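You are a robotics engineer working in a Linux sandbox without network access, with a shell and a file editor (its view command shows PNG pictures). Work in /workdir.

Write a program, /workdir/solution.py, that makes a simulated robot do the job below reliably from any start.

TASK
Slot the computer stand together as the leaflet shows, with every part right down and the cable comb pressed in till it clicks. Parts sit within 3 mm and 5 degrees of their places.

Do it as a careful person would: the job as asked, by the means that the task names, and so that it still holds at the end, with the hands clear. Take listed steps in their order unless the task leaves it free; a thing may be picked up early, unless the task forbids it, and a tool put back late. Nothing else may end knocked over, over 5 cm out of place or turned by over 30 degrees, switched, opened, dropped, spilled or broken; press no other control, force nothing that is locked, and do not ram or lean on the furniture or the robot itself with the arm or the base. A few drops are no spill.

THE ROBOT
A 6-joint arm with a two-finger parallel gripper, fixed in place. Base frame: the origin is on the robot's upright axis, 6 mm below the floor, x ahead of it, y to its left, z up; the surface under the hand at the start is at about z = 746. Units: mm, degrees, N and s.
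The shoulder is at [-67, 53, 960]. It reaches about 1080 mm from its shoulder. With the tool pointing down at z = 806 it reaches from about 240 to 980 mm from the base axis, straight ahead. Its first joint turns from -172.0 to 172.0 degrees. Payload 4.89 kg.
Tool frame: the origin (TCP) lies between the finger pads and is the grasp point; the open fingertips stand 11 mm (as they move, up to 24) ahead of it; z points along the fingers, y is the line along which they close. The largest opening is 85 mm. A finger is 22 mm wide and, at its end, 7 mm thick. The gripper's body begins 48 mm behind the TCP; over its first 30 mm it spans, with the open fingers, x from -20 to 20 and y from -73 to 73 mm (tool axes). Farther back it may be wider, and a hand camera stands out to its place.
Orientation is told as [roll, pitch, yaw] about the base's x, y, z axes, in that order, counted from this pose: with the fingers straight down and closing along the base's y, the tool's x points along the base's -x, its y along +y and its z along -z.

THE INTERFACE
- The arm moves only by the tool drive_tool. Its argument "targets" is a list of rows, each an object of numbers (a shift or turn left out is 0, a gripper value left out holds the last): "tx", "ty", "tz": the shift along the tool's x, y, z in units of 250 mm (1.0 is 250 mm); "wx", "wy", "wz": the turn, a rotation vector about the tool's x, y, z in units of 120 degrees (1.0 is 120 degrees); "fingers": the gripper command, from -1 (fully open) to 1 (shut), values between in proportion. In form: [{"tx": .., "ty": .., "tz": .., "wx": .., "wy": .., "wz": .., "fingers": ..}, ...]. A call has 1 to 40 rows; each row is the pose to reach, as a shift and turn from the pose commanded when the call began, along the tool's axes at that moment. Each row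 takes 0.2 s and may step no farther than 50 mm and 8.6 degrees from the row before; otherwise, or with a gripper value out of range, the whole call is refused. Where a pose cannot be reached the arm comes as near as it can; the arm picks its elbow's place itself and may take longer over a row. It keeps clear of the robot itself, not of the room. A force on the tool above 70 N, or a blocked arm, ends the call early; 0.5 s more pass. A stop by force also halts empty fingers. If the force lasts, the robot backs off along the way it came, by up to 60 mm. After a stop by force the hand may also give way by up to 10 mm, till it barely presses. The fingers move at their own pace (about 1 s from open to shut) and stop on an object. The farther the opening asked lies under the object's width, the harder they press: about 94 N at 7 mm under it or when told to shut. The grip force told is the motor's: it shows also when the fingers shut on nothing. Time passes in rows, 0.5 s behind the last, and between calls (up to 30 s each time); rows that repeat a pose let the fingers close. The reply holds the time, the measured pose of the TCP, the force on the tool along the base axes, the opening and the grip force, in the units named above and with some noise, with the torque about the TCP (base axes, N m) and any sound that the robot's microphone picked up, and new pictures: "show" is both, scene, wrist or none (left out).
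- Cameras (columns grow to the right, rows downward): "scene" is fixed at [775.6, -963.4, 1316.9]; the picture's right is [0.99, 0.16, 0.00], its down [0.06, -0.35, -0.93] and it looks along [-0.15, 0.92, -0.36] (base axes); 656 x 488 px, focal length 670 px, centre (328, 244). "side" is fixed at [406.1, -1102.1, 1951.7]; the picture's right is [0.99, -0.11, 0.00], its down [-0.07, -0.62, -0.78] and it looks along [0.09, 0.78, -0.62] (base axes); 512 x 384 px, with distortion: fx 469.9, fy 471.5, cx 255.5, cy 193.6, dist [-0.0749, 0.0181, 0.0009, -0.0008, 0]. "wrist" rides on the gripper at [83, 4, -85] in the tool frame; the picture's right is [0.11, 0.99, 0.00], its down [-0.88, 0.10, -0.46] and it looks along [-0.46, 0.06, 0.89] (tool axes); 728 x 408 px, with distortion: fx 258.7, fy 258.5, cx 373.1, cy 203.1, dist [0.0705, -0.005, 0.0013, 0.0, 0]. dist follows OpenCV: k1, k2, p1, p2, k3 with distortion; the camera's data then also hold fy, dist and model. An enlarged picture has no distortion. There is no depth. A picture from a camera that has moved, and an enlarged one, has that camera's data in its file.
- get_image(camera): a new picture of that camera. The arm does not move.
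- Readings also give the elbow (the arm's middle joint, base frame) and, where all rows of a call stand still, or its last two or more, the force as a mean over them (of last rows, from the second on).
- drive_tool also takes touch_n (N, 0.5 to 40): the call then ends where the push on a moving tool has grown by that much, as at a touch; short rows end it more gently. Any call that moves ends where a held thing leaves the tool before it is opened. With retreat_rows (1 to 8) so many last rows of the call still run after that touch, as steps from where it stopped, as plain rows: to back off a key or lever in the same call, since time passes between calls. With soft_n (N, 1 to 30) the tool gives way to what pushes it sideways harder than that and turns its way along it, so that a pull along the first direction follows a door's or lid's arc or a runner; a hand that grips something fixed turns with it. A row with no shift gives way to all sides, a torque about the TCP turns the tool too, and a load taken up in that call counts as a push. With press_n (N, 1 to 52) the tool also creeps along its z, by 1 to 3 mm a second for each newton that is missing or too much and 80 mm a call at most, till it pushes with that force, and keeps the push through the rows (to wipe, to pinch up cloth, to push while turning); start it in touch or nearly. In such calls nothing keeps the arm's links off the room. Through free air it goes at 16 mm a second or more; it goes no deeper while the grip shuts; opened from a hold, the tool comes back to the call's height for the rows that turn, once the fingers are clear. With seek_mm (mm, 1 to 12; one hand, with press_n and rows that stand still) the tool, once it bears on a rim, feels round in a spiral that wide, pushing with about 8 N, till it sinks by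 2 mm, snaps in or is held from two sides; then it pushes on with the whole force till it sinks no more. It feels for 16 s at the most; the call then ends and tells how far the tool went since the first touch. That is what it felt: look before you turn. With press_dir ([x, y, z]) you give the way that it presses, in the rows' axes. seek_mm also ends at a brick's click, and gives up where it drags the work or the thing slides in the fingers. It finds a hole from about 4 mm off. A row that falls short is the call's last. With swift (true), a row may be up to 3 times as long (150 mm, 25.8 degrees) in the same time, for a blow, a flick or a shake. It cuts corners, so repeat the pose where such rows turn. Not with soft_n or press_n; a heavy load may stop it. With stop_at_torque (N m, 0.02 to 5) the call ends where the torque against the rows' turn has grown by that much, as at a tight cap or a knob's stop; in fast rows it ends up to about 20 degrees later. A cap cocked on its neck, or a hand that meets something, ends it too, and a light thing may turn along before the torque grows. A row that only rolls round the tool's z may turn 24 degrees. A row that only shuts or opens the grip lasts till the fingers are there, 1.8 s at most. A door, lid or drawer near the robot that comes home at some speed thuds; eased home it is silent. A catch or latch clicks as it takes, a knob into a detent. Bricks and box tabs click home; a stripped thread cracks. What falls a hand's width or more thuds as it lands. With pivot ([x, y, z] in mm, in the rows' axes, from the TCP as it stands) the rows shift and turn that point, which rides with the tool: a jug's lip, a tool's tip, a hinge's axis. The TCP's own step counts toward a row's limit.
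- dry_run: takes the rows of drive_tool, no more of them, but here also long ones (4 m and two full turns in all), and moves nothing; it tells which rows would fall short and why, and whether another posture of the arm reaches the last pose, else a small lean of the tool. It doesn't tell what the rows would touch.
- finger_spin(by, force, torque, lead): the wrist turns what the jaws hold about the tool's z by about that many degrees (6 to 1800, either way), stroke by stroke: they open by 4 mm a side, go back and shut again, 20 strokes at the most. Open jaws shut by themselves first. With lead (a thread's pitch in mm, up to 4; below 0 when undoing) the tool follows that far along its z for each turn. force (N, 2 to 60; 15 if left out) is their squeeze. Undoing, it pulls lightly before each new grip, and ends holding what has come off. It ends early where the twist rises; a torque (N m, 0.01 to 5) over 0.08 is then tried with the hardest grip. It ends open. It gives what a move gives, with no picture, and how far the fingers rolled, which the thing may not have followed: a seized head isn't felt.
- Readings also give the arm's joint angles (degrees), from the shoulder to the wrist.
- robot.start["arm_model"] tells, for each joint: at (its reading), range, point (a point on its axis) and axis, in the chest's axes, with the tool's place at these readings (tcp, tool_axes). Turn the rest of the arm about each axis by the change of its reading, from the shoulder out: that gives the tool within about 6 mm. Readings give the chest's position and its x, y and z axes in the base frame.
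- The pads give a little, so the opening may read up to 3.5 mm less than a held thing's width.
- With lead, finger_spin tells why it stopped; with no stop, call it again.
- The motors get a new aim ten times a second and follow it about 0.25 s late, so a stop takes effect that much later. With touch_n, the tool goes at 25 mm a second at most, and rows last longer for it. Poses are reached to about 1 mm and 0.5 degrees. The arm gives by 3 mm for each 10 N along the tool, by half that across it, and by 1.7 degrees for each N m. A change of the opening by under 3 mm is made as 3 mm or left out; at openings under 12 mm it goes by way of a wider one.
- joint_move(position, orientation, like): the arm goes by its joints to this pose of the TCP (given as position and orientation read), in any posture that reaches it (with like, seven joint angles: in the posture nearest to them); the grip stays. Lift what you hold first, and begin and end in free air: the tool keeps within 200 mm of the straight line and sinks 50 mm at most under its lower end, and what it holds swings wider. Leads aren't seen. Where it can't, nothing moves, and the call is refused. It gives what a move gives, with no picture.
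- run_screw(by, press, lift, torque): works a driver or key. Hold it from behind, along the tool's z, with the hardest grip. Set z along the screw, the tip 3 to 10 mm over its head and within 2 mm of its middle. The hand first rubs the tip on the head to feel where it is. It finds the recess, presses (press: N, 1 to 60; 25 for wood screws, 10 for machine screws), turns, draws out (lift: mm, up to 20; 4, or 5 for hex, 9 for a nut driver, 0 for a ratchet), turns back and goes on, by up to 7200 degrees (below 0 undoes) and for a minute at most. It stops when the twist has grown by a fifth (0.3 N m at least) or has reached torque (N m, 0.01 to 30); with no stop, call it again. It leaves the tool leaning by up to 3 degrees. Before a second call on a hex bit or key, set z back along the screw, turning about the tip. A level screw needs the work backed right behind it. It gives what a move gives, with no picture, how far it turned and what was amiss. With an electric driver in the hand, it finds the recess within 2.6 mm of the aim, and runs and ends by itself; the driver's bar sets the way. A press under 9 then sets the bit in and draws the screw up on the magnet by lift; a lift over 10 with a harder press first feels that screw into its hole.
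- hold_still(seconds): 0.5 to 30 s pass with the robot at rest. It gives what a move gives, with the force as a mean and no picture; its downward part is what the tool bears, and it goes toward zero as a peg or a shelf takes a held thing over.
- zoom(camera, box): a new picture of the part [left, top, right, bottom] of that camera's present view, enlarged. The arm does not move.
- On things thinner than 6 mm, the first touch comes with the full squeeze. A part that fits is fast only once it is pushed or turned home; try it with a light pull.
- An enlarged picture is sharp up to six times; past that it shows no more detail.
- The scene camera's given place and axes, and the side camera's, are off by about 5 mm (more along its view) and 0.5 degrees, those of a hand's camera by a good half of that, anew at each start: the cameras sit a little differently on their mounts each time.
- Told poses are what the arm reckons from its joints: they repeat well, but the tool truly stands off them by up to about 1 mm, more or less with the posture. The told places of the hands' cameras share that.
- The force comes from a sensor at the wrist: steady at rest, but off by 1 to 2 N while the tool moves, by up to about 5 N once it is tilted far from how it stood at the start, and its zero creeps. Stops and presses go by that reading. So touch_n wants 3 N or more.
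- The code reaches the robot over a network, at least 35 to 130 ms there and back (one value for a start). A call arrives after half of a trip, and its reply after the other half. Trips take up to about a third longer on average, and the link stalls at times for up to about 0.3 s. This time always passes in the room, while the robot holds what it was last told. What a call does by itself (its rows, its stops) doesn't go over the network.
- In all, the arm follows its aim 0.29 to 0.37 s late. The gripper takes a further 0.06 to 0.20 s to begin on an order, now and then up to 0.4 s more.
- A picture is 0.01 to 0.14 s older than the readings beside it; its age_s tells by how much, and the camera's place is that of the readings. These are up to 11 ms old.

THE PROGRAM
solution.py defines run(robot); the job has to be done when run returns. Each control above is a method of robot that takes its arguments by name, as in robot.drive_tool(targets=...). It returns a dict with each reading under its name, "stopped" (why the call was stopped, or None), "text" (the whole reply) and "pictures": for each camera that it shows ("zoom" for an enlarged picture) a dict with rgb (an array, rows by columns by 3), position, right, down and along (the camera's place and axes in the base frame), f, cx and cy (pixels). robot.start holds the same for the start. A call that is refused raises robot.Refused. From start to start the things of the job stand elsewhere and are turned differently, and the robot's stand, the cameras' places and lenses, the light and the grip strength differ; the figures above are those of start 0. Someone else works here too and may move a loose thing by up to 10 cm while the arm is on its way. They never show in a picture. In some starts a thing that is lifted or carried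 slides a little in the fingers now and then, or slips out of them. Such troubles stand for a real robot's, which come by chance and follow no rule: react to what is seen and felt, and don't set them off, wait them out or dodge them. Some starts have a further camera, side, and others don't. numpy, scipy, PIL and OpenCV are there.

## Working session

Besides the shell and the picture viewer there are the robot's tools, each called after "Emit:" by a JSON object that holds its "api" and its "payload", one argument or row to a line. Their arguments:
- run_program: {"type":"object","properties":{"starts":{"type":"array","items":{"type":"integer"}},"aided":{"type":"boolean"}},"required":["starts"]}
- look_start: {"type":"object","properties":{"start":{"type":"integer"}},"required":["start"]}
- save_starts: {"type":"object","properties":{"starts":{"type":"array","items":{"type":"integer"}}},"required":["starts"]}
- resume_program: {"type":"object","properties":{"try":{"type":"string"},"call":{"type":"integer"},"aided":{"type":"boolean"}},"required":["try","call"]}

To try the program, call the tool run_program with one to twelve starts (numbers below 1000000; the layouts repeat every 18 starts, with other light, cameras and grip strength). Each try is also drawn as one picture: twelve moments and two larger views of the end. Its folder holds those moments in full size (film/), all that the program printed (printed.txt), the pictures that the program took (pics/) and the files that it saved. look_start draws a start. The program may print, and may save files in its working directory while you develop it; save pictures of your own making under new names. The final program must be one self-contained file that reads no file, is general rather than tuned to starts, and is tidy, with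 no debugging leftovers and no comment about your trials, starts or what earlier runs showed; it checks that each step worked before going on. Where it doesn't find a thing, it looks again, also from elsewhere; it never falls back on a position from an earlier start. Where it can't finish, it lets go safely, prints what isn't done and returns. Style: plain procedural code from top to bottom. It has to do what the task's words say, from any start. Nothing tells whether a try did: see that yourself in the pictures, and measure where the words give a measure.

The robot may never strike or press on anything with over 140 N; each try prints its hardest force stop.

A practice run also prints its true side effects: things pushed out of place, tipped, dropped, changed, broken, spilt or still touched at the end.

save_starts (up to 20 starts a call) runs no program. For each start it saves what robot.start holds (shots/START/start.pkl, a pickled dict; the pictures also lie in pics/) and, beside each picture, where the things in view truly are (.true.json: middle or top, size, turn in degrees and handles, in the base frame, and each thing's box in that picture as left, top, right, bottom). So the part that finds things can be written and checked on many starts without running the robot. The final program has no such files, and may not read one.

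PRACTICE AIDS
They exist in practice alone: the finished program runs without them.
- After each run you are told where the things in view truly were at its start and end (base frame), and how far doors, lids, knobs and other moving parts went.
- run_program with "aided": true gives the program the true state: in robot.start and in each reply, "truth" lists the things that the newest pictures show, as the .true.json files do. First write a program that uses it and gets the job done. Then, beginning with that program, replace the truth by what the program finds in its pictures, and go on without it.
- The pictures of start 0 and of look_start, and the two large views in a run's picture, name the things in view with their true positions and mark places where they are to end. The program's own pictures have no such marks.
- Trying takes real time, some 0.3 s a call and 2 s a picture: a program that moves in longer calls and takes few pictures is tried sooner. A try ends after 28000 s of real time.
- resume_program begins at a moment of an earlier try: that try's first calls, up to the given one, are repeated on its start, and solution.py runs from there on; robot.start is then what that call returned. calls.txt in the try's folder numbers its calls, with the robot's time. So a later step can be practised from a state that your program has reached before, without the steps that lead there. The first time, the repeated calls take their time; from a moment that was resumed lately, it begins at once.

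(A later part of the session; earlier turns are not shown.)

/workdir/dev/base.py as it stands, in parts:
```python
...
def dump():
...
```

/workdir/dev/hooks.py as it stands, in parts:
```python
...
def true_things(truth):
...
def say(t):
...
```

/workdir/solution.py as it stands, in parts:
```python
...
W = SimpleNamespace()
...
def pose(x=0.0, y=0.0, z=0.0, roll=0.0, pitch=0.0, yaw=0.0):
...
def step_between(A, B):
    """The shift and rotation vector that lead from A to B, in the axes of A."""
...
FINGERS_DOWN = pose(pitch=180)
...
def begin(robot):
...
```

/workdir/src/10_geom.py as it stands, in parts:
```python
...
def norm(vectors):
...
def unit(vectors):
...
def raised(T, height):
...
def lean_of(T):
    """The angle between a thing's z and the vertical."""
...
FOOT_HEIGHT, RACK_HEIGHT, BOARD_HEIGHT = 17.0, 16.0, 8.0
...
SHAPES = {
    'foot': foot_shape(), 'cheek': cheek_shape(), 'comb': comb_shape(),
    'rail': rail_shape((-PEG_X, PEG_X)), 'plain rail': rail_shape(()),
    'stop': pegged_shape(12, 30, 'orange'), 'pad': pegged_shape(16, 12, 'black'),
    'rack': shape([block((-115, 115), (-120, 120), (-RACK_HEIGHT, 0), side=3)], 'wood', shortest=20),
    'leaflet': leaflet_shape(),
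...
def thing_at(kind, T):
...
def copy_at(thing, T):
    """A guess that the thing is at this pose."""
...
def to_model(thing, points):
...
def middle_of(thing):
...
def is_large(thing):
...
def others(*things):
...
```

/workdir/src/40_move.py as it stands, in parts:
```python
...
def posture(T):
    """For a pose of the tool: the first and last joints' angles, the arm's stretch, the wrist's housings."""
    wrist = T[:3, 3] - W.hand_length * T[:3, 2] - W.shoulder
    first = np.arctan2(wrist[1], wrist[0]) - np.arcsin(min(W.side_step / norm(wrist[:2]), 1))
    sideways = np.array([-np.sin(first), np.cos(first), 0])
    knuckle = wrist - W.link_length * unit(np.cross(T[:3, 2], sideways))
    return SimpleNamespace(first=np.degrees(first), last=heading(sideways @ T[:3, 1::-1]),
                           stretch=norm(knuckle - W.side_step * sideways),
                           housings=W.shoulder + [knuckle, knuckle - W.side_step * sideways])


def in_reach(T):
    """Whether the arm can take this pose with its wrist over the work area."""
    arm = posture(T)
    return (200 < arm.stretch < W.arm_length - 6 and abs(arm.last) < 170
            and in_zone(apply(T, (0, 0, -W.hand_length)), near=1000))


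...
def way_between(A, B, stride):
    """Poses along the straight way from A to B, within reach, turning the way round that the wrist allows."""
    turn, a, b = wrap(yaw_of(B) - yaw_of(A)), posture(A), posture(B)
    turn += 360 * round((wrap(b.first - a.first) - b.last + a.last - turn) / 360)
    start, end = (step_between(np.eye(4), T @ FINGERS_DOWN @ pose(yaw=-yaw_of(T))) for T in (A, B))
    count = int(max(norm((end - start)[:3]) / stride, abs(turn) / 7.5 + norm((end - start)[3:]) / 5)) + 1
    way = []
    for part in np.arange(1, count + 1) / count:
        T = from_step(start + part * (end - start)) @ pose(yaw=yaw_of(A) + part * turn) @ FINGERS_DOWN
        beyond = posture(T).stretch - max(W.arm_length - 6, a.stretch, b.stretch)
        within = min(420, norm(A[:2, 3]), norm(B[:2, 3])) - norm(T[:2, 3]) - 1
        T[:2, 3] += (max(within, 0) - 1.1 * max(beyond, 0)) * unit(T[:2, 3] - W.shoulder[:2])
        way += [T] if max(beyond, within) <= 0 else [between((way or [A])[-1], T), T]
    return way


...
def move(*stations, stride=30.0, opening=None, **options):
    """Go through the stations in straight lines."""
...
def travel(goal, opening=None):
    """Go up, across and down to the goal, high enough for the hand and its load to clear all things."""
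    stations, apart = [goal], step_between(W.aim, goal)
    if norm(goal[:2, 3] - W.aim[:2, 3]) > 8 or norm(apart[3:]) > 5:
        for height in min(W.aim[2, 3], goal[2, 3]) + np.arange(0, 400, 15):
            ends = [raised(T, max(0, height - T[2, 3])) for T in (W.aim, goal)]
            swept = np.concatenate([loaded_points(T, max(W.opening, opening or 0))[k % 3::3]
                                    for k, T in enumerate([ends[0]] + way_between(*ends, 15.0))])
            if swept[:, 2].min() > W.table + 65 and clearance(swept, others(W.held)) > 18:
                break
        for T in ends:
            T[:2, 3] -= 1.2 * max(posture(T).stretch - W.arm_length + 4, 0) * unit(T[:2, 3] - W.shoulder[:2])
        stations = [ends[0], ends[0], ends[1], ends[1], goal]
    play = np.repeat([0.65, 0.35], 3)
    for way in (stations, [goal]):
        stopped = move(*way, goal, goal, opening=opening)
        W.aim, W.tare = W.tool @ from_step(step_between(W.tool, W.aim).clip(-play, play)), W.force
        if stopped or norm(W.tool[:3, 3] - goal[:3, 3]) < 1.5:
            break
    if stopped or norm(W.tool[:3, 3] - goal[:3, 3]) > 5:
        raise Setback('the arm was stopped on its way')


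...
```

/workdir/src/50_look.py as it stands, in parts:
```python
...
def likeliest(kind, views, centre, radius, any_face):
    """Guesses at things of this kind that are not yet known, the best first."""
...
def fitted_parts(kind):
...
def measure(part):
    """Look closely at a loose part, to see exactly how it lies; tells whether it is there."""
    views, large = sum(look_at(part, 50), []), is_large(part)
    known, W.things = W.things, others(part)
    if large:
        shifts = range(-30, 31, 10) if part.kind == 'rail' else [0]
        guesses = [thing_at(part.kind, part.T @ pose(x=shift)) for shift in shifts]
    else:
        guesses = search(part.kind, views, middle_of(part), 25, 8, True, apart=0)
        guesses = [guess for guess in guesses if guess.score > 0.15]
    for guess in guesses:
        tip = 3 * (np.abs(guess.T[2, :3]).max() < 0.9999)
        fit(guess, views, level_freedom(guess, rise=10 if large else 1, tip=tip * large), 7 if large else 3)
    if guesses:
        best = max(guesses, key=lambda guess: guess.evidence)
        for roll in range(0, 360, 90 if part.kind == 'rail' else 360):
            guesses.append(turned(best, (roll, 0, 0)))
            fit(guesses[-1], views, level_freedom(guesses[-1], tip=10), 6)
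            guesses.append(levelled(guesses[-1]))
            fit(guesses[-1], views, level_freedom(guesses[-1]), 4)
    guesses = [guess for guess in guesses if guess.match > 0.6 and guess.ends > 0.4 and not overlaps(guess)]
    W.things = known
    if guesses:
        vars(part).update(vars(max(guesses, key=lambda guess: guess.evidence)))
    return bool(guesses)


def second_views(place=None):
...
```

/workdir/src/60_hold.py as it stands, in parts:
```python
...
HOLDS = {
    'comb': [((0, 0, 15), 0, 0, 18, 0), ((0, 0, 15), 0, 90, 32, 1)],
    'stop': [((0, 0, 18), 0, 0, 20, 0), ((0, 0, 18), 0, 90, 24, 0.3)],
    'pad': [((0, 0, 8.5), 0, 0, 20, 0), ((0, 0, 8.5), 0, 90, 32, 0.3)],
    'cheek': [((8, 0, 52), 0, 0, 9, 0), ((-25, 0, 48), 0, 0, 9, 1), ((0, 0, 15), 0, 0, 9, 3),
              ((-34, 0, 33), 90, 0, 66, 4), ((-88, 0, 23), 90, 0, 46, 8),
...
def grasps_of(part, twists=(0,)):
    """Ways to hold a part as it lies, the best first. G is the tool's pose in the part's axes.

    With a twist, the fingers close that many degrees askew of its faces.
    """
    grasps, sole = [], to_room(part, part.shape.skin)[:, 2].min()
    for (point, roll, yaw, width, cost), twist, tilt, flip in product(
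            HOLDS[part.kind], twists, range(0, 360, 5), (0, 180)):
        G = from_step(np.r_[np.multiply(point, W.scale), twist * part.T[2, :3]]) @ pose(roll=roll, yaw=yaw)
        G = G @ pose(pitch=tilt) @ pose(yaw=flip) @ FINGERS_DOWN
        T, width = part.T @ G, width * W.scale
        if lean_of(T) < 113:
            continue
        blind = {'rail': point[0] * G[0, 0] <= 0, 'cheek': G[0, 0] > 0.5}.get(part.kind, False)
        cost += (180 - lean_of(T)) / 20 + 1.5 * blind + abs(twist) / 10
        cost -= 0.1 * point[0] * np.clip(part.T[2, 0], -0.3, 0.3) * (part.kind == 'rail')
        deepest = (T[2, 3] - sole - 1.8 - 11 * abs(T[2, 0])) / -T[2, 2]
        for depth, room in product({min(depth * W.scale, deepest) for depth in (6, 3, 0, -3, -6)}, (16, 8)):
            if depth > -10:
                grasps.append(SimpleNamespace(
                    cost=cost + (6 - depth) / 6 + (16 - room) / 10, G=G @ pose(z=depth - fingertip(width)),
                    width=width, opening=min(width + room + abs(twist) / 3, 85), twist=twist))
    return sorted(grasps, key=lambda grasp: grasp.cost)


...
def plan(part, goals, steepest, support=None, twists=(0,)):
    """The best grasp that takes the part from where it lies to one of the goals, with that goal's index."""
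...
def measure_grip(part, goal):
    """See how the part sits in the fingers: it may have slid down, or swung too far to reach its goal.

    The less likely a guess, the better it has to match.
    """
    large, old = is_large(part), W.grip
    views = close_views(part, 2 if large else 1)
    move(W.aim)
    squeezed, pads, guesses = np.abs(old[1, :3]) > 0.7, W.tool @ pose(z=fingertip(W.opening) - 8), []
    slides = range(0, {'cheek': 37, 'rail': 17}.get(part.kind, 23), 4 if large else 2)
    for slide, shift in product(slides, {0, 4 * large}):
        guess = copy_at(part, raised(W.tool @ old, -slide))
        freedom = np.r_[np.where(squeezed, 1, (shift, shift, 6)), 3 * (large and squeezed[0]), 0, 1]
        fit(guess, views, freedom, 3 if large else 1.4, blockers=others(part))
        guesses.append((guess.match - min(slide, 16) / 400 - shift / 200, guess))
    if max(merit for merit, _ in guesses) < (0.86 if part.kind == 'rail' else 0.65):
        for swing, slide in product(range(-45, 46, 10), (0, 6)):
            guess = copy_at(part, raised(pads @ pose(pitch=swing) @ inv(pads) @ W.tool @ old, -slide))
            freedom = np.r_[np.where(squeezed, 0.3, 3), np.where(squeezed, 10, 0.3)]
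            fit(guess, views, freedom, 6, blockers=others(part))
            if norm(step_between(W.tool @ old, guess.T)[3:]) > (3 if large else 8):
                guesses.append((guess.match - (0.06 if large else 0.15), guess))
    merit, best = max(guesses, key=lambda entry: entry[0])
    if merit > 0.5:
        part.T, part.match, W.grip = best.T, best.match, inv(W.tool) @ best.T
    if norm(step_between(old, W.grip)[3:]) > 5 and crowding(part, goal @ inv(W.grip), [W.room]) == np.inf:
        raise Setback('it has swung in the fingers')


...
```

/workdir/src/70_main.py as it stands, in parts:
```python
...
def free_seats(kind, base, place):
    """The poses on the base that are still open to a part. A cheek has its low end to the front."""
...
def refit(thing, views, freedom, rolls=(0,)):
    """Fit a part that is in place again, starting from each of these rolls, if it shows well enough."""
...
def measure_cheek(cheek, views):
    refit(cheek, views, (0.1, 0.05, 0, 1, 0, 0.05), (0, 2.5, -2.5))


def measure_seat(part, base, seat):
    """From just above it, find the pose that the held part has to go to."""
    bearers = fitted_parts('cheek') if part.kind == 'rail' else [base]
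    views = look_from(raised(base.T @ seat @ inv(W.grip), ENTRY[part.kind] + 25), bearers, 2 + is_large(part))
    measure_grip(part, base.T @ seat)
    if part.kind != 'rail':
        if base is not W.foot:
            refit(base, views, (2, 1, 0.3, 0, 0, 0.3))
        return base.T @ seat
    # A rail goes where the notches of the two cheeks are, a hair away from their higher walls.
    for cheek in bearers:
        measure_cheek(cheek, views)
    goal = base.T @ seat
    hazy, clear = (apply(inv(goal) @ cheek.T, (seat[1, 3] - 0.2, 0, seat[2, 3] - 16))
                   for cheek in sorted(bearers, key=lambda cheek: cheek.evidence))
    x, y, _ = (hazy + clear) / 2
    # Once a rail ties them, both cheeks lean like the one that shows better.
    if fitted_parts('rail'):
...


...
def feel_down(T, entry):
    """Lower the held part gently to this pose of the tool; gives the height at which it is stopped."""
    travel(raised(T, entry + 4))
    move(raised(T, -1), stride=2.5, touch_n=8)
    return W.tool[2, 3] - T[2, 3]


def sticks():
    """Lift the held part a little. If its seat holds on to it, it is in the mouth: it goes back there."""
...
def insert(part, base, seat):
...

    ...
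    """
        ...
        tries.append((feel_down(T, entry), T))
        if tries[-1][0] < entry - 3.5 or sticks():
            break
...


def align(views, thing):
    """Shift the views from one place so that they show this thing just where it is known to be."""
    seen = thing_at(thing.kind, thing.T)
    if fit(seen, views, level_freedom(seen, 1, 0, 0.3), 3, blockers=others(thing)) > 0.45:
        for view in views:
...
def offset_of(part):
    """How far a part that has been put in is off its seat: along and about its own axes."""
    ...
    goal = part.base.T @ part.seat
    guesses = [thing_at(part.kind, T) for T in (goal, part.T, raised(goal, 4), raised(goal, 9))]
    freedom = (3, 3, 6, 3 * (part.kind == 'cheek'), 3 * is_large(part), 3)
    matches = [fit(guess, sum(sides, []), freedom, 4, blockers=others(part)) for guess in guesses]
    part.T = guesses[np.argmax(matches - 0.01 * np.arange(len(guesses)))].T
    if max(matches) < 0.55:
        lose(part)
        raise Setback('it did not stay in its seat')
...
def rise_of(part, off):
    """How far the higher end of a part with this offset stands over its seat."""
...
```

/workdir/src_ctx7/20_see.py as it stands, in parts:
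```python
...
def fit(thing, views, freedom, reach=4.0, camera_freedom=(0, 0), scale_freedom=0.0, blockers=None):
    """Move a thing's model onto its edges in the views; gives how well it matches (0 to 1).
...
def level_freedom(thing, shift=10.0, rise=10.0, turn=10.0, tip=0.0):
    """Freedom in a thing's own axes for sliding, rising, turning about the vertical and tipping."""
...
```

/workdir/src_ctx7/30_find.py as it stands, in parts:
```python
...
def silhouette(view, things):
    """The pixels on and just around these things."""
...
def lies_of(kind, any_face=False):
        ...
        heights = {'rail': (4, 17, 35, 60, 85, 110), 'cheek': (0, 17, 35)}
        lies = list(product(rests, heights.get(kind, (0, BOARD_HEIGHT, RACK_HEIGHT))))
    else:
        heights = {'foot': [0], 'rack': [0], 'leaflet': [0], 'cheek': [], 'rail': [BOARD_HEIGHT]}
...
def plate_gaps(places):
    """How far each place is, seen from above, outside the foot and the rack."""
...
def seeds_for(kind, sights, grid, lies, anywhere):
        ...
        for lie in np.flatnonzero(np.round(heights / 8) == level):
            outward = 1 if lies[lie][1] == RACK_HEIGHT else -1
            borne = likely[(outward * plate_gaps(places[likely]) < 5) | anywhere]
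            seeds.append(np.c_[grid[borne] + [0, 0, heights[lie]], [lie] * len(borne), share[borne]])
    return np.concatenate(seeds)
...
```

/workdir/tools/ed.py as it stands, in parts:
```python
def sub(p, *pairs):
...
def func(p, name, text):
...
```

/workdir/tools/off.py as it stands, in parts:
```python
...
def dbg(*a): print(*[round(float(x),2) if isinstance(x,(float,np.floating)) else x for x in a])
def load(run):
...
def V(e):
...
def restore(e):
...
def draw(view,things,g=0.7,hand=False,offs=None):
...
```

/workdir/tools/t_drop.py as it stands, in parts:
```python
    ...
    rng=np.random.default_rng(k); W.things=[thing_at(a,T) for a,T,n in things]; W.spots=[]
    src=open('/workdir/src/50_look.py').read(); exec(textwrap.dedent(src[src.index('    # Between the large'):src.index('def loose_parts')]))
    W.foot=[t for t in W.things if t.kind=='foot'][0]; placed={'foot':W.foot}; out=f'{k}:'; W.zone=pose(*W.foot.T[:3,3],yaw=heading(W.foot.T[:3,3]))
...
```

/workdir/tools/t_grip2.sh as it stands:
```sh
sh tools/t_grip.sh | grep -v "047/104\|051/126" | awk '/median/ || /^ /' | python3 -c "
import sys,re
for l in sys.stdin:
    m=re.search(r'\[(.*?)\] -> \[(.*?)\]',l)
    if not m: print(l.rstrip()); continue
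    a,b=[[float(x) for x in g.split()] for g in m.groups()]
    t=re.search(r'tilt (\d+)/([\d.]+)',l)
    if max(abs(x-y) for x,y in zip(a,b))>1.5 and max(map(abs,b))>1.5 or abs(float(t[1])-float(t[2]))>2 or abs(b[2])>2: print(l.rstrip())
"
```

View /workdir/v/a.png

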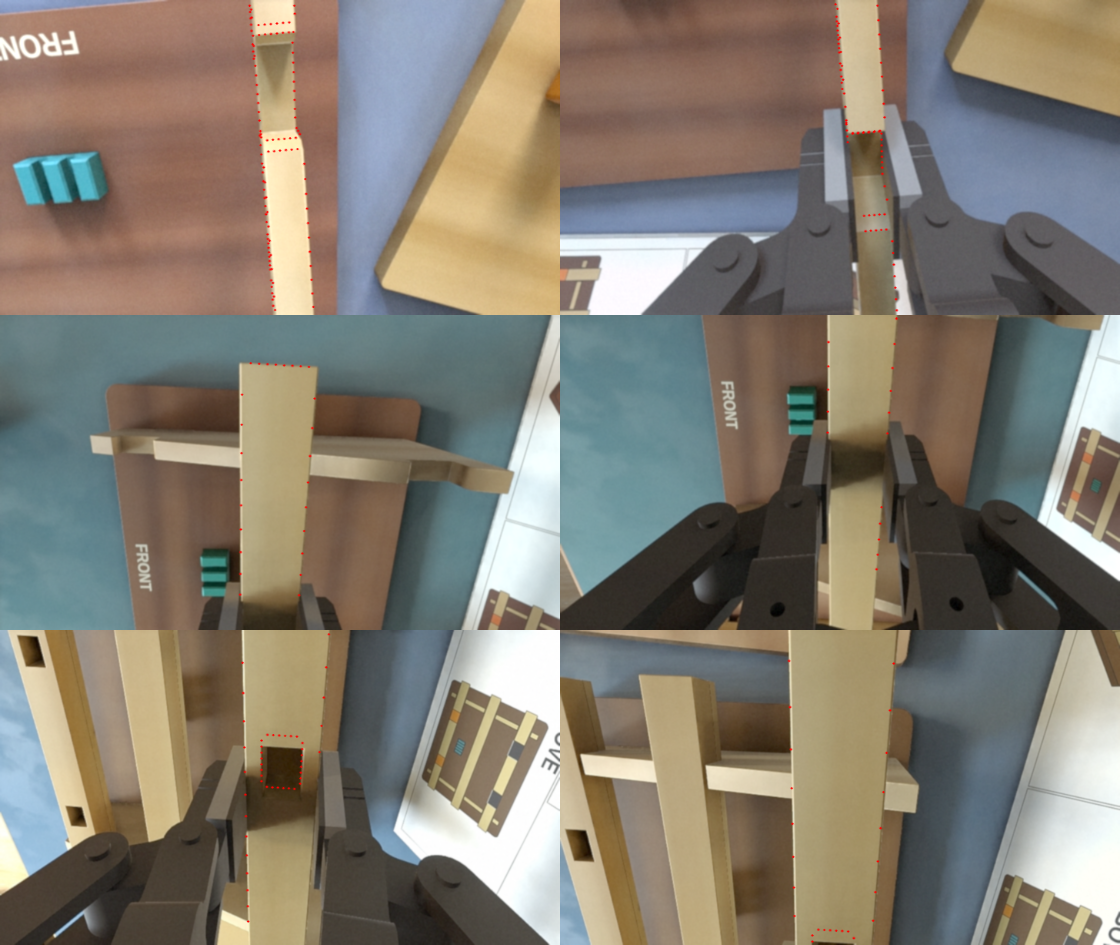

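```bash
cd /workdir && cat > dev/probe.py <<'E'


def run(robot):
    begin(robot)
    out=[]
    for bearing in (-10, 15, 40, 65, 90):
        for lean in (-55, -30, 0, 30):
            line=[]
            for z in (770, 850, 930, 1010, 1100):
                worst=0
                for turn in (-100, 0, 100):
                    rs=np.arange(620,230,-10)
                    way=[pose(yaw=bearing)@pose(r,0,z,pitch=lean)@pose(yaw=turn)@FINGERS_DOWN for r in rs]
                    rows=[dict(zip(('tx','ty','tz','wx','wy','wz'),(step_between(W.aim,T)/np.repeat([250,120],3)).tolist())) for T in way]
                    t=robot.dry_run(targets=rows)['text']
                    m=re.findall(r'rows? (\d+)',t)
                    k=int(m[0])-1 if m else len(rs)-1
                    out.append((bearing,lean,z,turn,rs[k],t[:300],way[k]))
                    worst=max(worst,rs[k])
                line.append(int(worst))
            print(bearing,lean,line,file=open('probe.txt','a'))
    import pickle; pickle.dump(out,open('probe.pkl','wb'))
    print(out[12][5])
E
cat src/*.py dev/probe.py > solution.py
```

```text
(no output)
```

Emit:
{"api": "run_program", "payload": {
  "starts": [120],
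  "aided": true
}}

```text
start 120: the program ran to its end; ended at 15 s after 300 calls; force stops 0; side effects: none; picture: runs/052_start120/film.png
truly, at the start (base frame, mm): stand foot middle [579.0, 300.0, 754.0], turned 35.0 degrees; side cheek middle [333.0, 598.0, 808.0], turned -23.0 degrees; side cheek middle [378.0, 578.0, 808.0], turned -23.0 degrees; slotted rail middle [821.0, 62.0, 765.0], turned -151.0 degrees; plain rail middle [790.0, 100.0, 765.0], turned 26.0 degrees; slotted rail middle [741.0, 174.0, 765.0], turned 24.0 degrees; front stop middle [264.0, 413.0, 765.0], turned -115.0 degrees; front stop middle [479.0, 536.0, 771.0], turned 157.0 degrees; rest pad middle [373.0, 311.0, 756.0], turned 85.0 degrees; rest pad middle [424.0, 559.0, 762.0], turned 157.0 degrees; cable comb middle [513.0, 645.0, 771.0], turned 85.0 degrees; cheek rack middle [410.0, 565.0, 753.0], turned -23.0 degrees; door lever middle [-244.0, 615.0, 1026.0], turned to -0.0 degrees (shut 0.0, open 40.0)
truly, at the end (base frame, mm): stand foot middle [579.0, 300.0, 754.0], turned 35.0 degrees; side cheek middle [333.0, 598.0, 808.0], turned -23.0 degrees; side cheek middle [378.0, 578.0, 808.0], turned -23.0 degrees; slotted rail middle [821.0, 62.0, 765.0], turned -151.0 degrees; plain rail middle [790.0, 100.0, 765.0], turned 26.0 degrees; slotted rail middle [741.0, 174.0, 765.0], turned 24.0 degrees; front stop middle [264.0, 413.0, 765.0], turned -115.0 degrees; front stop middle [479.0, 536.0, 771.0], turned 157.0 degrees; rest pad middle [373.0, 311.0, 756.0], turned 85.0 degrees; rest pad middle [424.0, 559.0, 762.0], turned 157.0 degrees; cable comb middle [513.0, 645.0, 771.0], turned 85.0 degrees; cheek rack middle [410.0, 565.0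, 753.0], turned -23.0 degrees; door lever middle [-244.0, 615.0, 1026.0], turned to -0.0 degrees (shut 0.0, open 40.0)
truly, parts that move: door lever turns from 0 (shut) to 40 (open) degrees: -0 at the start, -0 to -0 on the way, -0 at the end
would fall short: row 1, 2, 3, 4, 5, 6, 7, 8, 9, 10, 11, 12, 13, 14, 15, 16, 17, 18, 19, 20, 21, 22, 23, 24, 25, 26, 27, 28, 29, 30, 31, 32, 33, 34, 35, 36, 37, 38, 39 (row 1: the arm would meet the robot's body; short by 605.0 mm and 96.0 degrees; no clear posture reaches the last pose from here)
```

```bash
cd /workdir && cat runs/052_start120/probe.txt; ls runs/052_start120; python3 - <<'E'
import pickle
O=pickle.load(open('/workdir/runs/052_start120/probe.pkl','rb'))
import itertools,re
for b in (-10,15,40,65,90):
    for lean in (-55,-30,0,30):
        print(b,lean,' | '.join(' '.join(str(o[4]) for o in O if o[:3]==(b,lean,z)) for z in (770,850,930,1010,1100)))
E
```

```text
-10 -55 [620, 500, 620, 620, 620]
-10 -30 [440, 440, 380, 320, 310]
-10 0 [320, 280, 250, 240, 240]
-10 30 [240, 240, 240, 240, 240]
15 -55 [510, 490, 490, 460, 380]
15 -30 [440, 440, 380, 320, 300]
15 0 [320, 270, 260, 240, 240]
15 30 [240, 240, 240, 240, 240]
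40 -55 [500, 470, 480, 450, 370]
40 -30 [420, 420, 370, 300, 290]
40 0 [310, 260, 240, 240, 240]
40 30 [250, 240, 240, 240, 240]
65 -55 [520, 450, 450, 440, 510]
65 -30 [400, 400, 410, 470, 510]
65 0 [280, 300, 360, 390, 410]
65 30 [240, 240, 240, 270, 280]
90 -55 [620, 620, 620, 620, 620]
90 -30 [620, 620, 620, 620, 620]
90 0 [620, 620, 620, 620, 620]
90 30 [620, 620, 620, 620, 620]
calls.txt
film
film.png
pics
printed.txt
probe.pkl
probe.txt
solution.py
-10 -55 620 550 550 | 500 500 500 | 620 500 500 | 620 620 460 | 620 620 390
-10 -30 440 440 440 | 440 440 440 | 380 380 380 | 320 310 320 | 310 310 310
-10 0 320 320 320 | 280 280 280 | 250 250 240 | 240 240 240 | 240 240 240
-10 30 240 240 240 | 240 240 240 | 240 240 240 | 240 240 240 | 240 240 240
15 -55 510 510 510 | 490 490 490 | 490 490 490 | 460 460 460 | 380 380 380
15 -30 440 440 440 | 440 440 440 | 380 380 380 | 320 310 310 | 300 300 300
15 0 320 320 320 | 270 270 270 | 260 240 240 | 240 240 240 | 240 240 240
15 30 240 240 240 | 240 240 240 | 240 240 240 | 240 240 240 | 240 240 240
40 -55 500 500 500 | 470 470 470 | 480 480 480 | 450 450 450 | 370 370 370
40 -30 420 420 420 | 420 420 420 | 370 370 370 | 300 290 300 | 290 290 290
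40 0 310 310 310 | 260 260 260 | 240 240 240 | 240 240 240 | 240 240 240
40 30 250 240 250 | 240 240 240 | 240 240 240 | 240 240 240 | 240 240 240
65 -55 520 520 520 | 450 450 450 | 450 450 450 | 440 440 440 | 510 510 510
65 -30 400 400 400 | 400 400 400 | 410 410 410 | 470 470 470 | 510 510 510
65 0 280 280 280 | 300 300 300 | 360 360 360 | 390 390 390 | 410 410 410
65 30 240 240 240 | 240 240 240 | 240 240 240 | 270 270 270 | 280 280 280
90 -55 470 470 620 | 420 420 620 | 420 420 620 | 420 420 620 | 500 500 620
90 -30 370 370 620 | 370 370 620 | 400 400 620 | 460 460 620 | 500 500 620
90 0 260 260 620 | 290 290 620 | 350 350 620 | 390 390 620 | 410 410 620
90 30 240 240 620 | 240 240 620 | 240 240 620 | 260 260 620 | 270 270 620
```

```bash
cd /workdir; for d in runs/037_* runs/038_* runs/047_* runs/051_*; do awk -v r=${d##*/} '/ lose /{l=$3" "$4} /fit_foot|calibrate/{for(i=1;i<=NF;i++) if($i~/^foot\(/) f=$i} /slipped out/{printf "%s @%s %s %s %s", r,$1,$3,l,f; w=1} w&&/ measure .*True/{print " -> "$3" "$4" @"$1; w=0} END{if(w)print ""}' $d/dbg.txt; done | sed 's/_start/\//'
```

```text
037/1 @214 measure_seat rail(759,260,870 l0 foot(604,427,738 -> rail(761,257,748 l1 @237
037/2 @240 measure_seat rail(724,205,879 l0 foot(594,425,753 -> rail(789,156,764 l0 @263
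037/2 @356 measure_seat rail(789,156,897 l0 foot(592,426,753 -> rail(769,159,762 l90 @377
038/103 @173 measure_seat cheek(340,666,912 l0 foot(612,393,745 -> cheek(340,666,803 l0 @195
038/103 @332 measure_seat rail(730,190,856 l0 foot(612,393,745 -> rail(736,145,757 l0 @355
038/104 @355 measure_seat rail(614,381,886 l1 foot(467,477,750 -> rail(613,346,758 l87 @378
038/106 @61 measure_seat comb(479,588,817 l1 foot(598,380,739 -> comb(481,594,757 l90 @82
038/107 @252 measure_seat rail(722,294,833 l0 foot(572,510,756 -> rail(776,212,768 l0 @275
038/107 @368 measure_seat rail(614,410,870 l0 foot(572,509,756 -> rail(698,352,766 l90 @393
038/107 @539 measure_seat pad(379,567,854 l0 foot(572,510,756 -> pad(303,511,758 l90 @560
038/109 @251 measure_seat rail(730,318,901 l0 foot(604,428,739 -> rail(756,259,750 l1 @273
047/104 @80 measure_seat comb(428,486,836 l48 foot(470,474,750 -> comb(434,588,769 l90 @95
047/104 @212 feel_down cheek(552,413,846 l1 foot(469,475,750 -> cheek(555,413,811 l4 @233
047/104 @392 measure_seat cheek(542,401,880 l0 foot(469,475,750 -> cheek(448,367,761 l77 @411
047/111 @357 measure_seat stop(458,463,874 l0 foot(546,415,742 -> stop(398,504,743 l90 @379
051/104 @140 measure_seat cheek(160,587,885 l0 foot(470,475,750 -> cheek(143,591,810 l0 @155
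051/119 @272 measure_seat rail(791,224,864 l0 foot(750,288,744 -> rail(808,182,746 l91 @295
051/120 @588 measure_seat pad(502,475,874 l0 foot(579,301,752 -> pad(399,570,771 l180 @609
051/121 @282 measure_seat rail(731,184,857 l1 foot(612,391,745 -> rail(747,125,757 l0 @305
051/128 @94 measure_seat cheek(323,626,866 l0 foot(592,427,753 -> cheek(277,668,805 l0 @116
```

```bash
cd /workdir && cat > /tmp/e1.py <<'E'
exec(open('/workdir/tools/ed.py').read())
sub('60_hold.py',
"""        guesses.append((guess.match - min(slide, 16) / 400 - shift / 200, guess))
    if max(merit for merit, _ in guesses) < (0.86 if part.kind == 'rail' else 0.65):""",
"""        guesses.append((guess.match + guess.holes / 10 - min(slide, 16) / 400 - shift / 200, guess))
    if max(guess.match for _, guess in guesses) < (0.86 if part.kind == 'rail' else 0.65):""",
"guesses.append((guess.match - (0.06 if large else 0.15), guess))",
"guesses.append((guess.match + guess.holes / 10 - (0.06 if large else 0.15), guess))",
"+ 1.5 * blind +", "+ 2.5 * blind +")
sub('50_look.py',
"""        vars(part).update(vars(max(guesses, key=lambda guess: guess.evidence)))
""", """        vars(part).update(vars(max(guesses, key=lambda guess: guess.evidence)))
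        if part.kind == 'rail' and part.holes <= 0.35:
            part.shape = SHAPES['plain rail']
""")
sub('40_move.py',
'''    """For a pose of the tool: the first and last joints' angles, the arm's stretch, the wrist's housings."""
''','''    """For a pose of the tool: the first and last joints' angles, the arm's stretch, the wrist's housings,
    and how much nearer the wrist may come before the arm meets the robot's body.
    """
''',
"""                           stretch=norm(knuckle - W.side_step * sideways),
""","""                           stretch=norm(knuckle - W.side_step * sideways),
                           leeway=norm((wrist + W.shoulder)[:2]) - np.interp(wrist[2], (120, 260), (335, 420)),
""",
"""    return (200 < arm.stretch < W.arm_length - 6 and abs(arm.last) < 170
""","""    return (arm.leeway > 0 and arm.stretch < W.arm_length - 6 and abs(arm.last) < 170
""",
"""        within = min(420, norm(A[:2, 3]), norm(B[:2, 3])) - norm(T[:2, 3]) - 1
""","""        within = min(0, a.leeway, b.leeway) - posture(T).leeway - 1
""",
"""            T[:2, 3] -= 1.2 * max(posture(T).stretch - W.arm_length + 4, 0) * unit(T[:2, 3] - W.shoulder[:2])
""","""            inward = max(posture(T).stretch - W.arm_length + 4, 0) + min(posture(T).leeway, 0)
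            T[:2, 3] -= 1.2 * inward * unit(T[:2, 3] - W.shoulder[:2])
""")
sub('30_find.py',
"""        lies = list(product(rests, heights.get(kind, (0, BOARD_HEIGHT, RACK_HEIGHT))))
""","""        rails = [(rail.T[2, 3] - W.table) / W.scale - 2 for rail in fitted_parts('rail')]
        lies = list(product(rests, heights.get(kind, (0, BOARD_HEIGHT, RACK_HEIGHT, *rails))))
""",
"""            outward = 1 if lies[lie][1] == RACK_HEIGHT else -1
            borne = likely[(outward * plate_gaps(places[likely]) < 5) | anywhere]
""","""            support = lies[lie][1]
            gaps = plate_gaps(places[likely]) * (1 if support >= RACK_HEIGHT else -1)
            borne = likely[(gaps < 5) | (anywhere and (support <= RACK_HEIGHT or model.radius > 50))]
""")
func('70_main.py','refit','''def refit(thing, views, freedom, starts):
    """Fit a part that is in place again, from where it is and from these poses beside that, if it shows."""
    guesses = [copy_at(thing, thing.T @ start) for start in (pose(), *starts)]
    for guess in guesses:
        fit(guess, views, freedom, 3, blockers=others(thing))
    best = max(guesses, key=lambda guess: guess.match + 0.3 * guess.holes + 0.025 * (guess is guesses[0]))
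    thing.T, thing.evidence = best.T if best.match > 0.55 else thing.T, best.evidence
''')
sub('70_main.py',
"(0.1, 0.05, 0, 1, 0, 0.05), (0, 2.5, -2.5))","(0.1, 0.05, 0, 1, 0, 0.05), [pose(roll=2.5), pose(roll=-2.5)])",
"refit(base, views, (2, 1, 0.3, 0, 0, 0.3))","refit(base, views, (2, 1, 0.3, 0, 0, 0.3), [pose(x) for x in (-7, -3.5, 3.5, 7)])",
"""    travel(raised(T, entry + 4))
    move(raised(T, -1)""","""    tare = W.tare
    travel(raised(T, entry + 4))
    W.tare = tare
    move(raised(T, -1)""",
"if tries[-1][0] < entry - 3.5 or sticks():","if tries[-1][0] < entry - 3.5 or tries[-1][0] < entry + 1 and sticks():",
"    seen = thing_at(thing.kind, thing.T)\n","    seen = copy_at(thing, thing.T)\n",
"""    guesses = [thing_at(part.kind, T) for T in (goal, part.T, raised(goal, 4), raised(goal, 9))]
    freedom = (3, 3, 6, 3 * (part.kind == 'cheek'), 3 * is_large(part), 3)
    matches = [fit(guess, sum(sides, []), freedom, 4, blockers=others(part)) for guess in guesses]
    part.T = guesses[np.argmax(matches - 0.01 * np.arange(len(guesses)))].T
    if max(matches) < 0.55:
""","""    starts = [goal, part.T, raised(goal, 4), raised(goal, 9)]
    starts += [goal @ pose(x, 0, 8) for x in (-6, 6, -12, 12) if part.kind == 'rail']
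    guesses = [copy_at(part, T) for T in starts]
    for k, guess in enumerate(guesses):
        fit(guess, sum(sides, []), (3, 3, 6, 3 * (part.kind == 'cheek'), 3 * is_large(part), 3), 4, blockers=others(part))
        guess.score = guess.match + 0.15 * guess.ends * (part.kind == 'rail') - 0.01 * min(k, 4)
    best = max(guesses, key=lambda guess: guess.score)
    part.T = best.T
    if best.match < 0.55:
""")
E
python3 /tmp/e1.py && cat > /tmp/t1.py <<'E'
exec(open('/workdir/tools/off.py').read())
L=load('/workdir/runs/051_start120'); S=[e for e in L if e['tag'].startswith('take_stock')]
print([(e['n'],e['tag'].split('/')[-1]) for e in L if 468<e['n']<500])
E=[e for e in L if 477<=e['n']<=487]; restore(E[0]); W.robot.truth=E[0]['truth']
first=[e for e in L if e['tag'].startswith('install')][0]
SV=[V(e) for e in S]; restore(first)
for v in SV: v.rgb[silhouette(v,[t for t in W.things if t.kind in HOLDS])]=255,0,255
views=[V(e) for e in E]
for v in views: v.earlier=min(SV,key=lambda s:norm((s.told-v.told)[:3,3]))
restore(E[0]); place=E[0]['state']['lost'][1]; W.robot.truth=[e for e in L if e['n']==475][0]['truth']
t=time.time(); G=likeliest('pad',views,place,240,True); print(say(G),time.time()-t)
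v2=[V(e) for e in L if 488<=e['n']<=496]; restore(E[0]); print(say(likeliest('pad',v2,place,240,True)))
close=[V(e) for e in L if e['n'] in (472,475)]; restore(E[0]); look_at=lambda *a,**k:[close]
g=G[0]; print(measure(g),say(g)); W.things.append(g)
rail=max(fitted_parts('rail'),key=lambda r:r.T[2,3]); seats=free_seats('pad',rail,(55,0,0))
gr=plan(g,[rail.T@s for s in seats],31,rail); print(say(gr), gr and 180-lean_of(g.T@gr.G), gr and 180-lean_of(gr.G))
cv2.imwrite('/workdir/v/a.png',np.hstack([cv2.resize(draw(v,[g]),(560,315)) for v in close]))
E
python3 /tmp/t1.py
```

```text
[(472, 'offset_of'), (473, 'offset_of'), (475, 'offset_of'), (476, 'offset_of'), (481, 'second_views'), (483, 'second_views'), (485, 'second_views'), (487, 'second_views'), (490, 'recover'), (493, 'recover'), (496, 'recover'), (498, 'measure')]
[pad(492,331,869 l62 s0.30 m0.00 true+3-3+2)] 5.021301746368408
[pad(496,326,869 l62 s0.38 m0.00 true-1+2+2)]
True pad(493,329,870 l12 s0.00 m0.69 true+2-1+1)
grasp at <-0,0,26.2> w20 o36 tw0 #1 12.115619758518733 0.0
```

View /workdir/v/a.png

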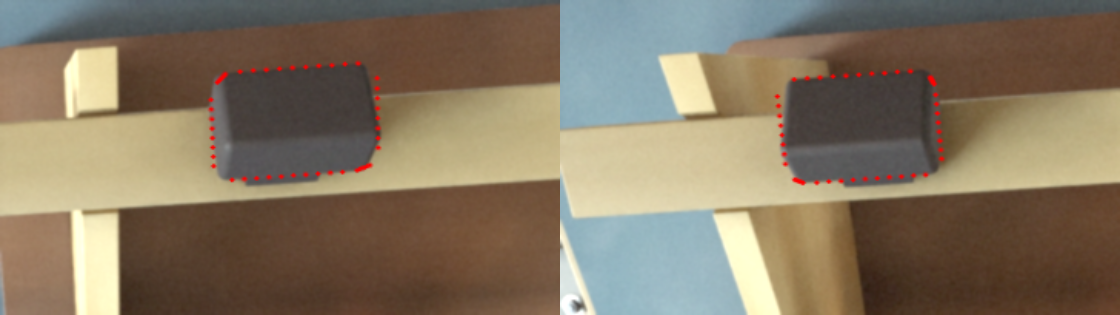

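```bash
cd /workdir && cat > /tmp/e1.py <<'E'
exec(open('/workdir/tools/ed.py').read())
sub('50_look.py',
"""        tip = 3 * (np.abs(guess.T[2, :3]).max() < 0.9999)
        fit(guess, views, level_freedom(guess, rise=10 if large else 1, tip=tip * large), 7 if large else 3)
""","""        propped = large or middle_of(guess)[2] > W.table + 55
        tip = (3 if large else 10) * (propped and np.abs(guess.T[2, :3]).max() < 0.9999)
        fit(guess, views, level_freedom(guess, rise=10 if propped else 1, tip=tip), 7 if large else 3)
""")
E
python3 /tmp/e1.py && python3 /tmp/t1.py | tail -2; cat tools/t_seat.py | head -30; cat tools/t_foot.py | head -30
```

```text
True pad(495,328,869 l41 s0.34 m0.87 true+0+0+2)
grasp at <0,-0,32.2> w20 o36 tw0 #0 41.077448460997175 0.0
exec(open('/workdir/tools/off.py').read())
from itertools import groupby
travel=lambda *a:None; find_foot_again=lambda:None
for run in sys.argv[1:]:
    L=load('/workdir/runs/'+run); out=run
    for tag,g in groupby(L,key=lambda e:e['tag']):
        g=list(g); restore(g[0]); T={}
        tr=[t for e in g for t in e['truth'] or []]
        def true(name,near):
            c=[np.array(t['centre']) for t in tr if name in t['name'] and 'board' not in t['name']]
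            return min(c,key=lambda c:norm(c-near)) if c else near*np.nan
        if tag.endswith('measure_seat') and W.held and W.held.kind=='rail':
            vs=[V(e) for e in g]; wide_view=lambda:vs[0]; zoomed_views=lambda *a:vs[1:-2]; close_views=lambda *a:vs[-2:]
            p=W.held; seat=min([s for y in (0,68,-68) for s in free_seats('rail',W.foot,rail_seat(y))],key=lambda s:norm(step_between(W.foot.T@s,p.T)[[0,1,5]]))
            goal=measure_seat(p,W.foot,seat); C=[t for t in W.things if t.kind=='cheek']; N=np.mean([apply(c.T,(seat[1,3],0,seat[2,3]-16)) for c in C],0); ax=p.T[:3,0]
            f=true('foot',W.foot.T[:3,3]); ch=np.mean([true('side cheek',middle_of(c)) for c in C],0)
            need=(f+(ch-f)*(seat[2,3]-20)/48-true('rail',middle_of(p)))@(ax*[1,1,0])
            out+=f' S[{(N-p.T[:3,3])[:2]@ax[:2]:.1f} {(goal-p.T)[:2,3]@ax[:2]:.1f} t{need:.1f}]'
        if tag.endswith('offset_of') and len(g)==6:
            vs=[V(e) for e in g]; look_at=lambda *a:[vs[:3],vs[3:]]
            m=[re.match(r'\d+ +offset_of rail\((-?\d+),(-?\d+),(\d+)',l) for l in open(f'/workdir/runs/{run}/dbg.txt') if l.startswith(str(g[-1]['n'])+' ')]; m=[x for x in m if x]
            if not m: continue
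            p=min([t for t in W.things if t.kind=='rail' and t.base],key=lambda t:norm(middle_of(t)-np.array(m[0].groups(),float)))
            try: off=offset_of(p)
            except Setback: out+=' lost'; continue
            out+=f' {off[0]:.1f}/{(true("rail",middle_of(p))-true("foot",W.foot.T[:3,3]))[:2]@p.T[:2,0]:.1f}'
    print(out,flush=True)
exec(open('/workdir/tools/off.py').read())
from itertools import groupby
_fit=fit; G=[]
def fit(t,*a,**k):
    if t.kind=='stand': G.append(t)
    return _fit(t,*a,**k)
END={'101':(748,284),'102':(579,300),'104':(467,477),'105':(688,379),'107':(572,510)}
for run in sys.argv[1:]:
    L=load('/workdir/runs/'+run); out=[]; E=[]; t0=time.time()
    for tag,g in groupby(L,key=lambda e:e['tag']):
        g=list(g)
        if not (tag.endswith('measure_seat') or tag.endswith('offset_of')): continue
        if run[-3:]=='101' and 322<g[0]['n']<680 or run[-3:]=='104' and g[0]['n']<150: continue
        g=g[:6]; views=[V(e) for e in g]; tr=END.get(run[-3:]) or [t for e in g for t in e['truth'] or [] if t['name']=='stand foot'][-1]['centre'][:2]
        r=[]
        for sh in (0,4):
            restore(g[-1]); old=W.foot.T; W.foot.T=old@pose(sh,-sh*.7); move_stand(old); G.clear(); fit_foot(views); b=max(G,key=lambda t:t.score)
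            r+=[norm(middle_of(W.foot)[:2]-tr),b.match]
        E.append(r)
        if b.ends<0.5: print(' ',g[-1]['n'],tag[-12:],np.array(r),f'h{b.holes:.2f} e{b.ends:.2f}')
    E=np.array(E); print(run,'rms',np.sqrt((E[:,::2]**2).mean(0)),'max',E[:,::2].max(0),'minmatch',E[:,1::2].min(0),f'{(time.time()-t0)/len(E)/2:.1f}s',flush=True)
```

```bash
cd /workdir && cat > tools/t_hole.py <<'E'
exec(open('/workdir/tools/off.py').read())
from itertools import groupby
travel=lambda *a:None; find_foot_again=lambda:None; move=lambda *a,**k:None; measure_grip=lambda *a:None
for run in sys.argv[1:]:
    L=load('/workdir/runs/'+run); out=run
    for tag,g in groupby(L,key=lambda e:e['tag']):
        g=list(g); restore(g[0])
        if tag.endswith('measure_seat') and W.held and W.held.kind in('stop','pad'):
            TT=true_things([t for e in g for t in e['truth'] or []])
            true=lambda p:min((middle_of(t)-middle_of(p) for t in TT if t.kind==p.kind),key=norm)
            vs=[V(e) for e in g]; wide_view=lambda:vs[0]; zoomed_views=lambda *a:vs[1:]
            p=W.held; base=min(fitted_parts('rail'),key=lambda r:abs(to_model(r,p.T[:3,3])[1]))
            for r in fitted_parts('rail'):
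                if abs(r.seat[1,3])<1: r.shape=SHAPES['plain rail']
            measure_seat(p,base,pose(55))
            d=(true(base)-true(p))@base.T[:3,:3]; out+=f' [{d[0]:.1f} {d[1]:.1f} h{base.holes:.1f}]'
    print(out,flush=True)
E
export OMP_NUM_THREADS=1; (python3 tools/t_hole.py $(ls runs | grep 051_ | head -6) & python3 tools/t_hole.py $(ls runs | grep 051_ | tail -6); wait); cat > /tmp/t2.py <<'E'
exec(open('/workdir/tools/off.py').read())
from itertools import groupby
travel=lambda *a:None; find_foot_again=lambda:None
for run in sys.argv[1:]:
    L=load('/workdir/runs/'+run); out=run[-3:]
    for tag,g in groupby(L,key=lambda e:e['tag']):
      G=list(g)
      if tag.endswith('offset_of') and len(G)%6==0:
        for k in range(0,len(G),6):
            g=G[k:k+6]; restore(g[0]); TT=true_things([t for e in g for t in e['truth'] or []])
            vs=[V(e) for e in g]; look_at=lambda *a:[vs[:3],vs[3:]]
            m=[re.match(r'\d+ +offset_of rail\((-?\d+),(-?\d+),(\d+)',l) for l in open(f'/workdir/runs/{run}/dbg.txt') if l.startswith(str(g[-1]['n'])+' ')]; m=[x for x in m if x]
            if not m: continue
            for r in fitted_parts('rail'):
                if abs(r.seat[1,3])<1: r.shape=SHAPES['plain rail']
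            p=min(fitted_parts('rail'),key=lambda t:norm(middle_of(t)-np.array(m[0].groups(),float)))
            try: off=offset_of(p)
            except Setback: out+=' lost'; continue
            true=lambda p:min((middle_of(t) for t in TT if t.kind==p.kind),key=lambda c:norm(c-middle_of(p)))
            tx=(true(p)-true(W.foot))[:2]@p.T[:2,0]
            out+=f' {off[0]:.1f}/{tx:.1f}^{rise_of(p,off):.1f}' if abs(off[0]-tx)>1.5 or rise_of(p,off)>1.4 else '.'
    print(out,flush=True)
E
(python3 /tmp/t2.py 051_start126 051_start121 051_start122 051_start101 & python3 /tmp/t2.py 051_start123 051_start104 051_start128 051_start119; wait)
```

```text
051_start123 [-0.2 -0.4 h0.9] [0.1 -0.8 h0.9] [0.1 0.1 h0.8] [0.2 -0.1 h0.8]
051_start101 [1.1 0.7 h0.8] [1.8 -0.1 h0.8] [1.2 -0.0 h0.8] [0.3 -0.4 h0.9] [0.4 0.6 h0.9]
051_start124 [-0.8 0.3 h0.8] [-1.0 0.7 h0.8] [-1.1 0.5 h0.9] [0.1 0.3 h0.9]
051_start104 [0.8 -0.7 h0.9] [-0.4 0.5 h0.9] [-0.0 0.2 h0.9] [-2.2 0.4 h0.8] [0.9 -0.4 h0.8]
051_start125 [-1.0 0.1 h0.9] [-0.3 -0.2 h0.9] [0.1 -0.1 h0.9] [-0.2 0.6 h0.9]
051_start126
051_start127
051_start119 [-0.3 -0.3 h0.8] [-0.5 -0.3 h0.8] [-0.4 0.8 h0.0] [0.0 0.3 h0.0]
051_start120 [-0.6 1.4 h0.8] [-0.4 1.2 h0.8] [-0.7 0.6 h0.8]
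051_start128 [-0.1 0.2 h0.8] [-1.4 -0.9 h0.8] [-3.6 -0.1 h0.8] [-0.2 0.6 h0.9] [-0.8 0.6 h0.9] [-0.8 0.0 h0.9]
051_start121 [-0.3 -1.2 h0.9] [-1.4 0.3 h0.9] [2.0 0.5 h0.9] [1.1 0.2 h0.9]
051_start122 [0.6 0.6 h0.9] [-0.8 0.2 h0.9] [-2.7 0.2 h0.8] [0.5 -0.4 h0.8]
123... -1.8/-0.0^0.5 -0.0/0.5^1.5 -0.2/-0.4^1.4 -1.7/-0.0^1.1...
126 8.3/8.9^8.6 7.5/8.1^9.0 11.9/11.2^8.4 11.7/11.2^8.4 18.5/17.9^8.8 17.4/17.0^8.6 13.8/14.3^9.1 15.1/14.3^8.6 14.9/13.4^8.4 13.9/13.4^8.5 9.1/8.9^8.4 9.6/8.1^9.0 15.6/14.8^8.3 14.3/14.8^8.4
121.. -0.8/2.4^1.9.. 5.7/0.5^0.5 -1.1/0.9^1.8 -0.8/0.9^2.4.. -0.8/0.9^2.9 0.0/0.9^1.9.. -0.3/0.8^2.6...
104.. 0.1/-0.5^1.9 -0.5/-1.1^1.8 -0.7/-1.1^2.0.. 0.1/-1.0^2.1. -0.4/-1.1^1.5.. -0.3/-1.2^1.9 -0.5/-1.1^1.6......... -0.7/-0.9^1.8 -1.0/-0.2^1.8 -3.1/0.0^0.2..
122 0.7/-0.8^0.5 -1.2/0.4^0.9 0.1/-1.0^1.8 0.8/-0.8^2.2 0.8/-1.6^2.4. -1.0/0.3^1.7 0.7/-1.5^2.0 0.4/-0.6^1.8 -3.3/0.0^0.4 -2.5/-0.6^1.1 0.4/-0.7^2.3 0.6/-0.7^1.9. 2.5/-1.1^1.0 1.6/-0.7^1.6 -4.2/0.6^0.4. 1.5/-0.5^1.3.. 1.1/-0.6^1.3.
128...... 1.0/0.8^3.5........
119.... -1.3/0.0^7.7. 1.0/1.0^6.2 -0.1/0.8^1.6.......
101.. -4.8/0.4^1.5.. -0.3/-2.3^0.3 -0.7/-1.4^2.3.. 1.7/-0.5^3.4 -0.4/1.3^1.7 -1.6/0.4^1.4.. -1.7/0.4^1.2.. 1.1/0.3^1.5.
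```

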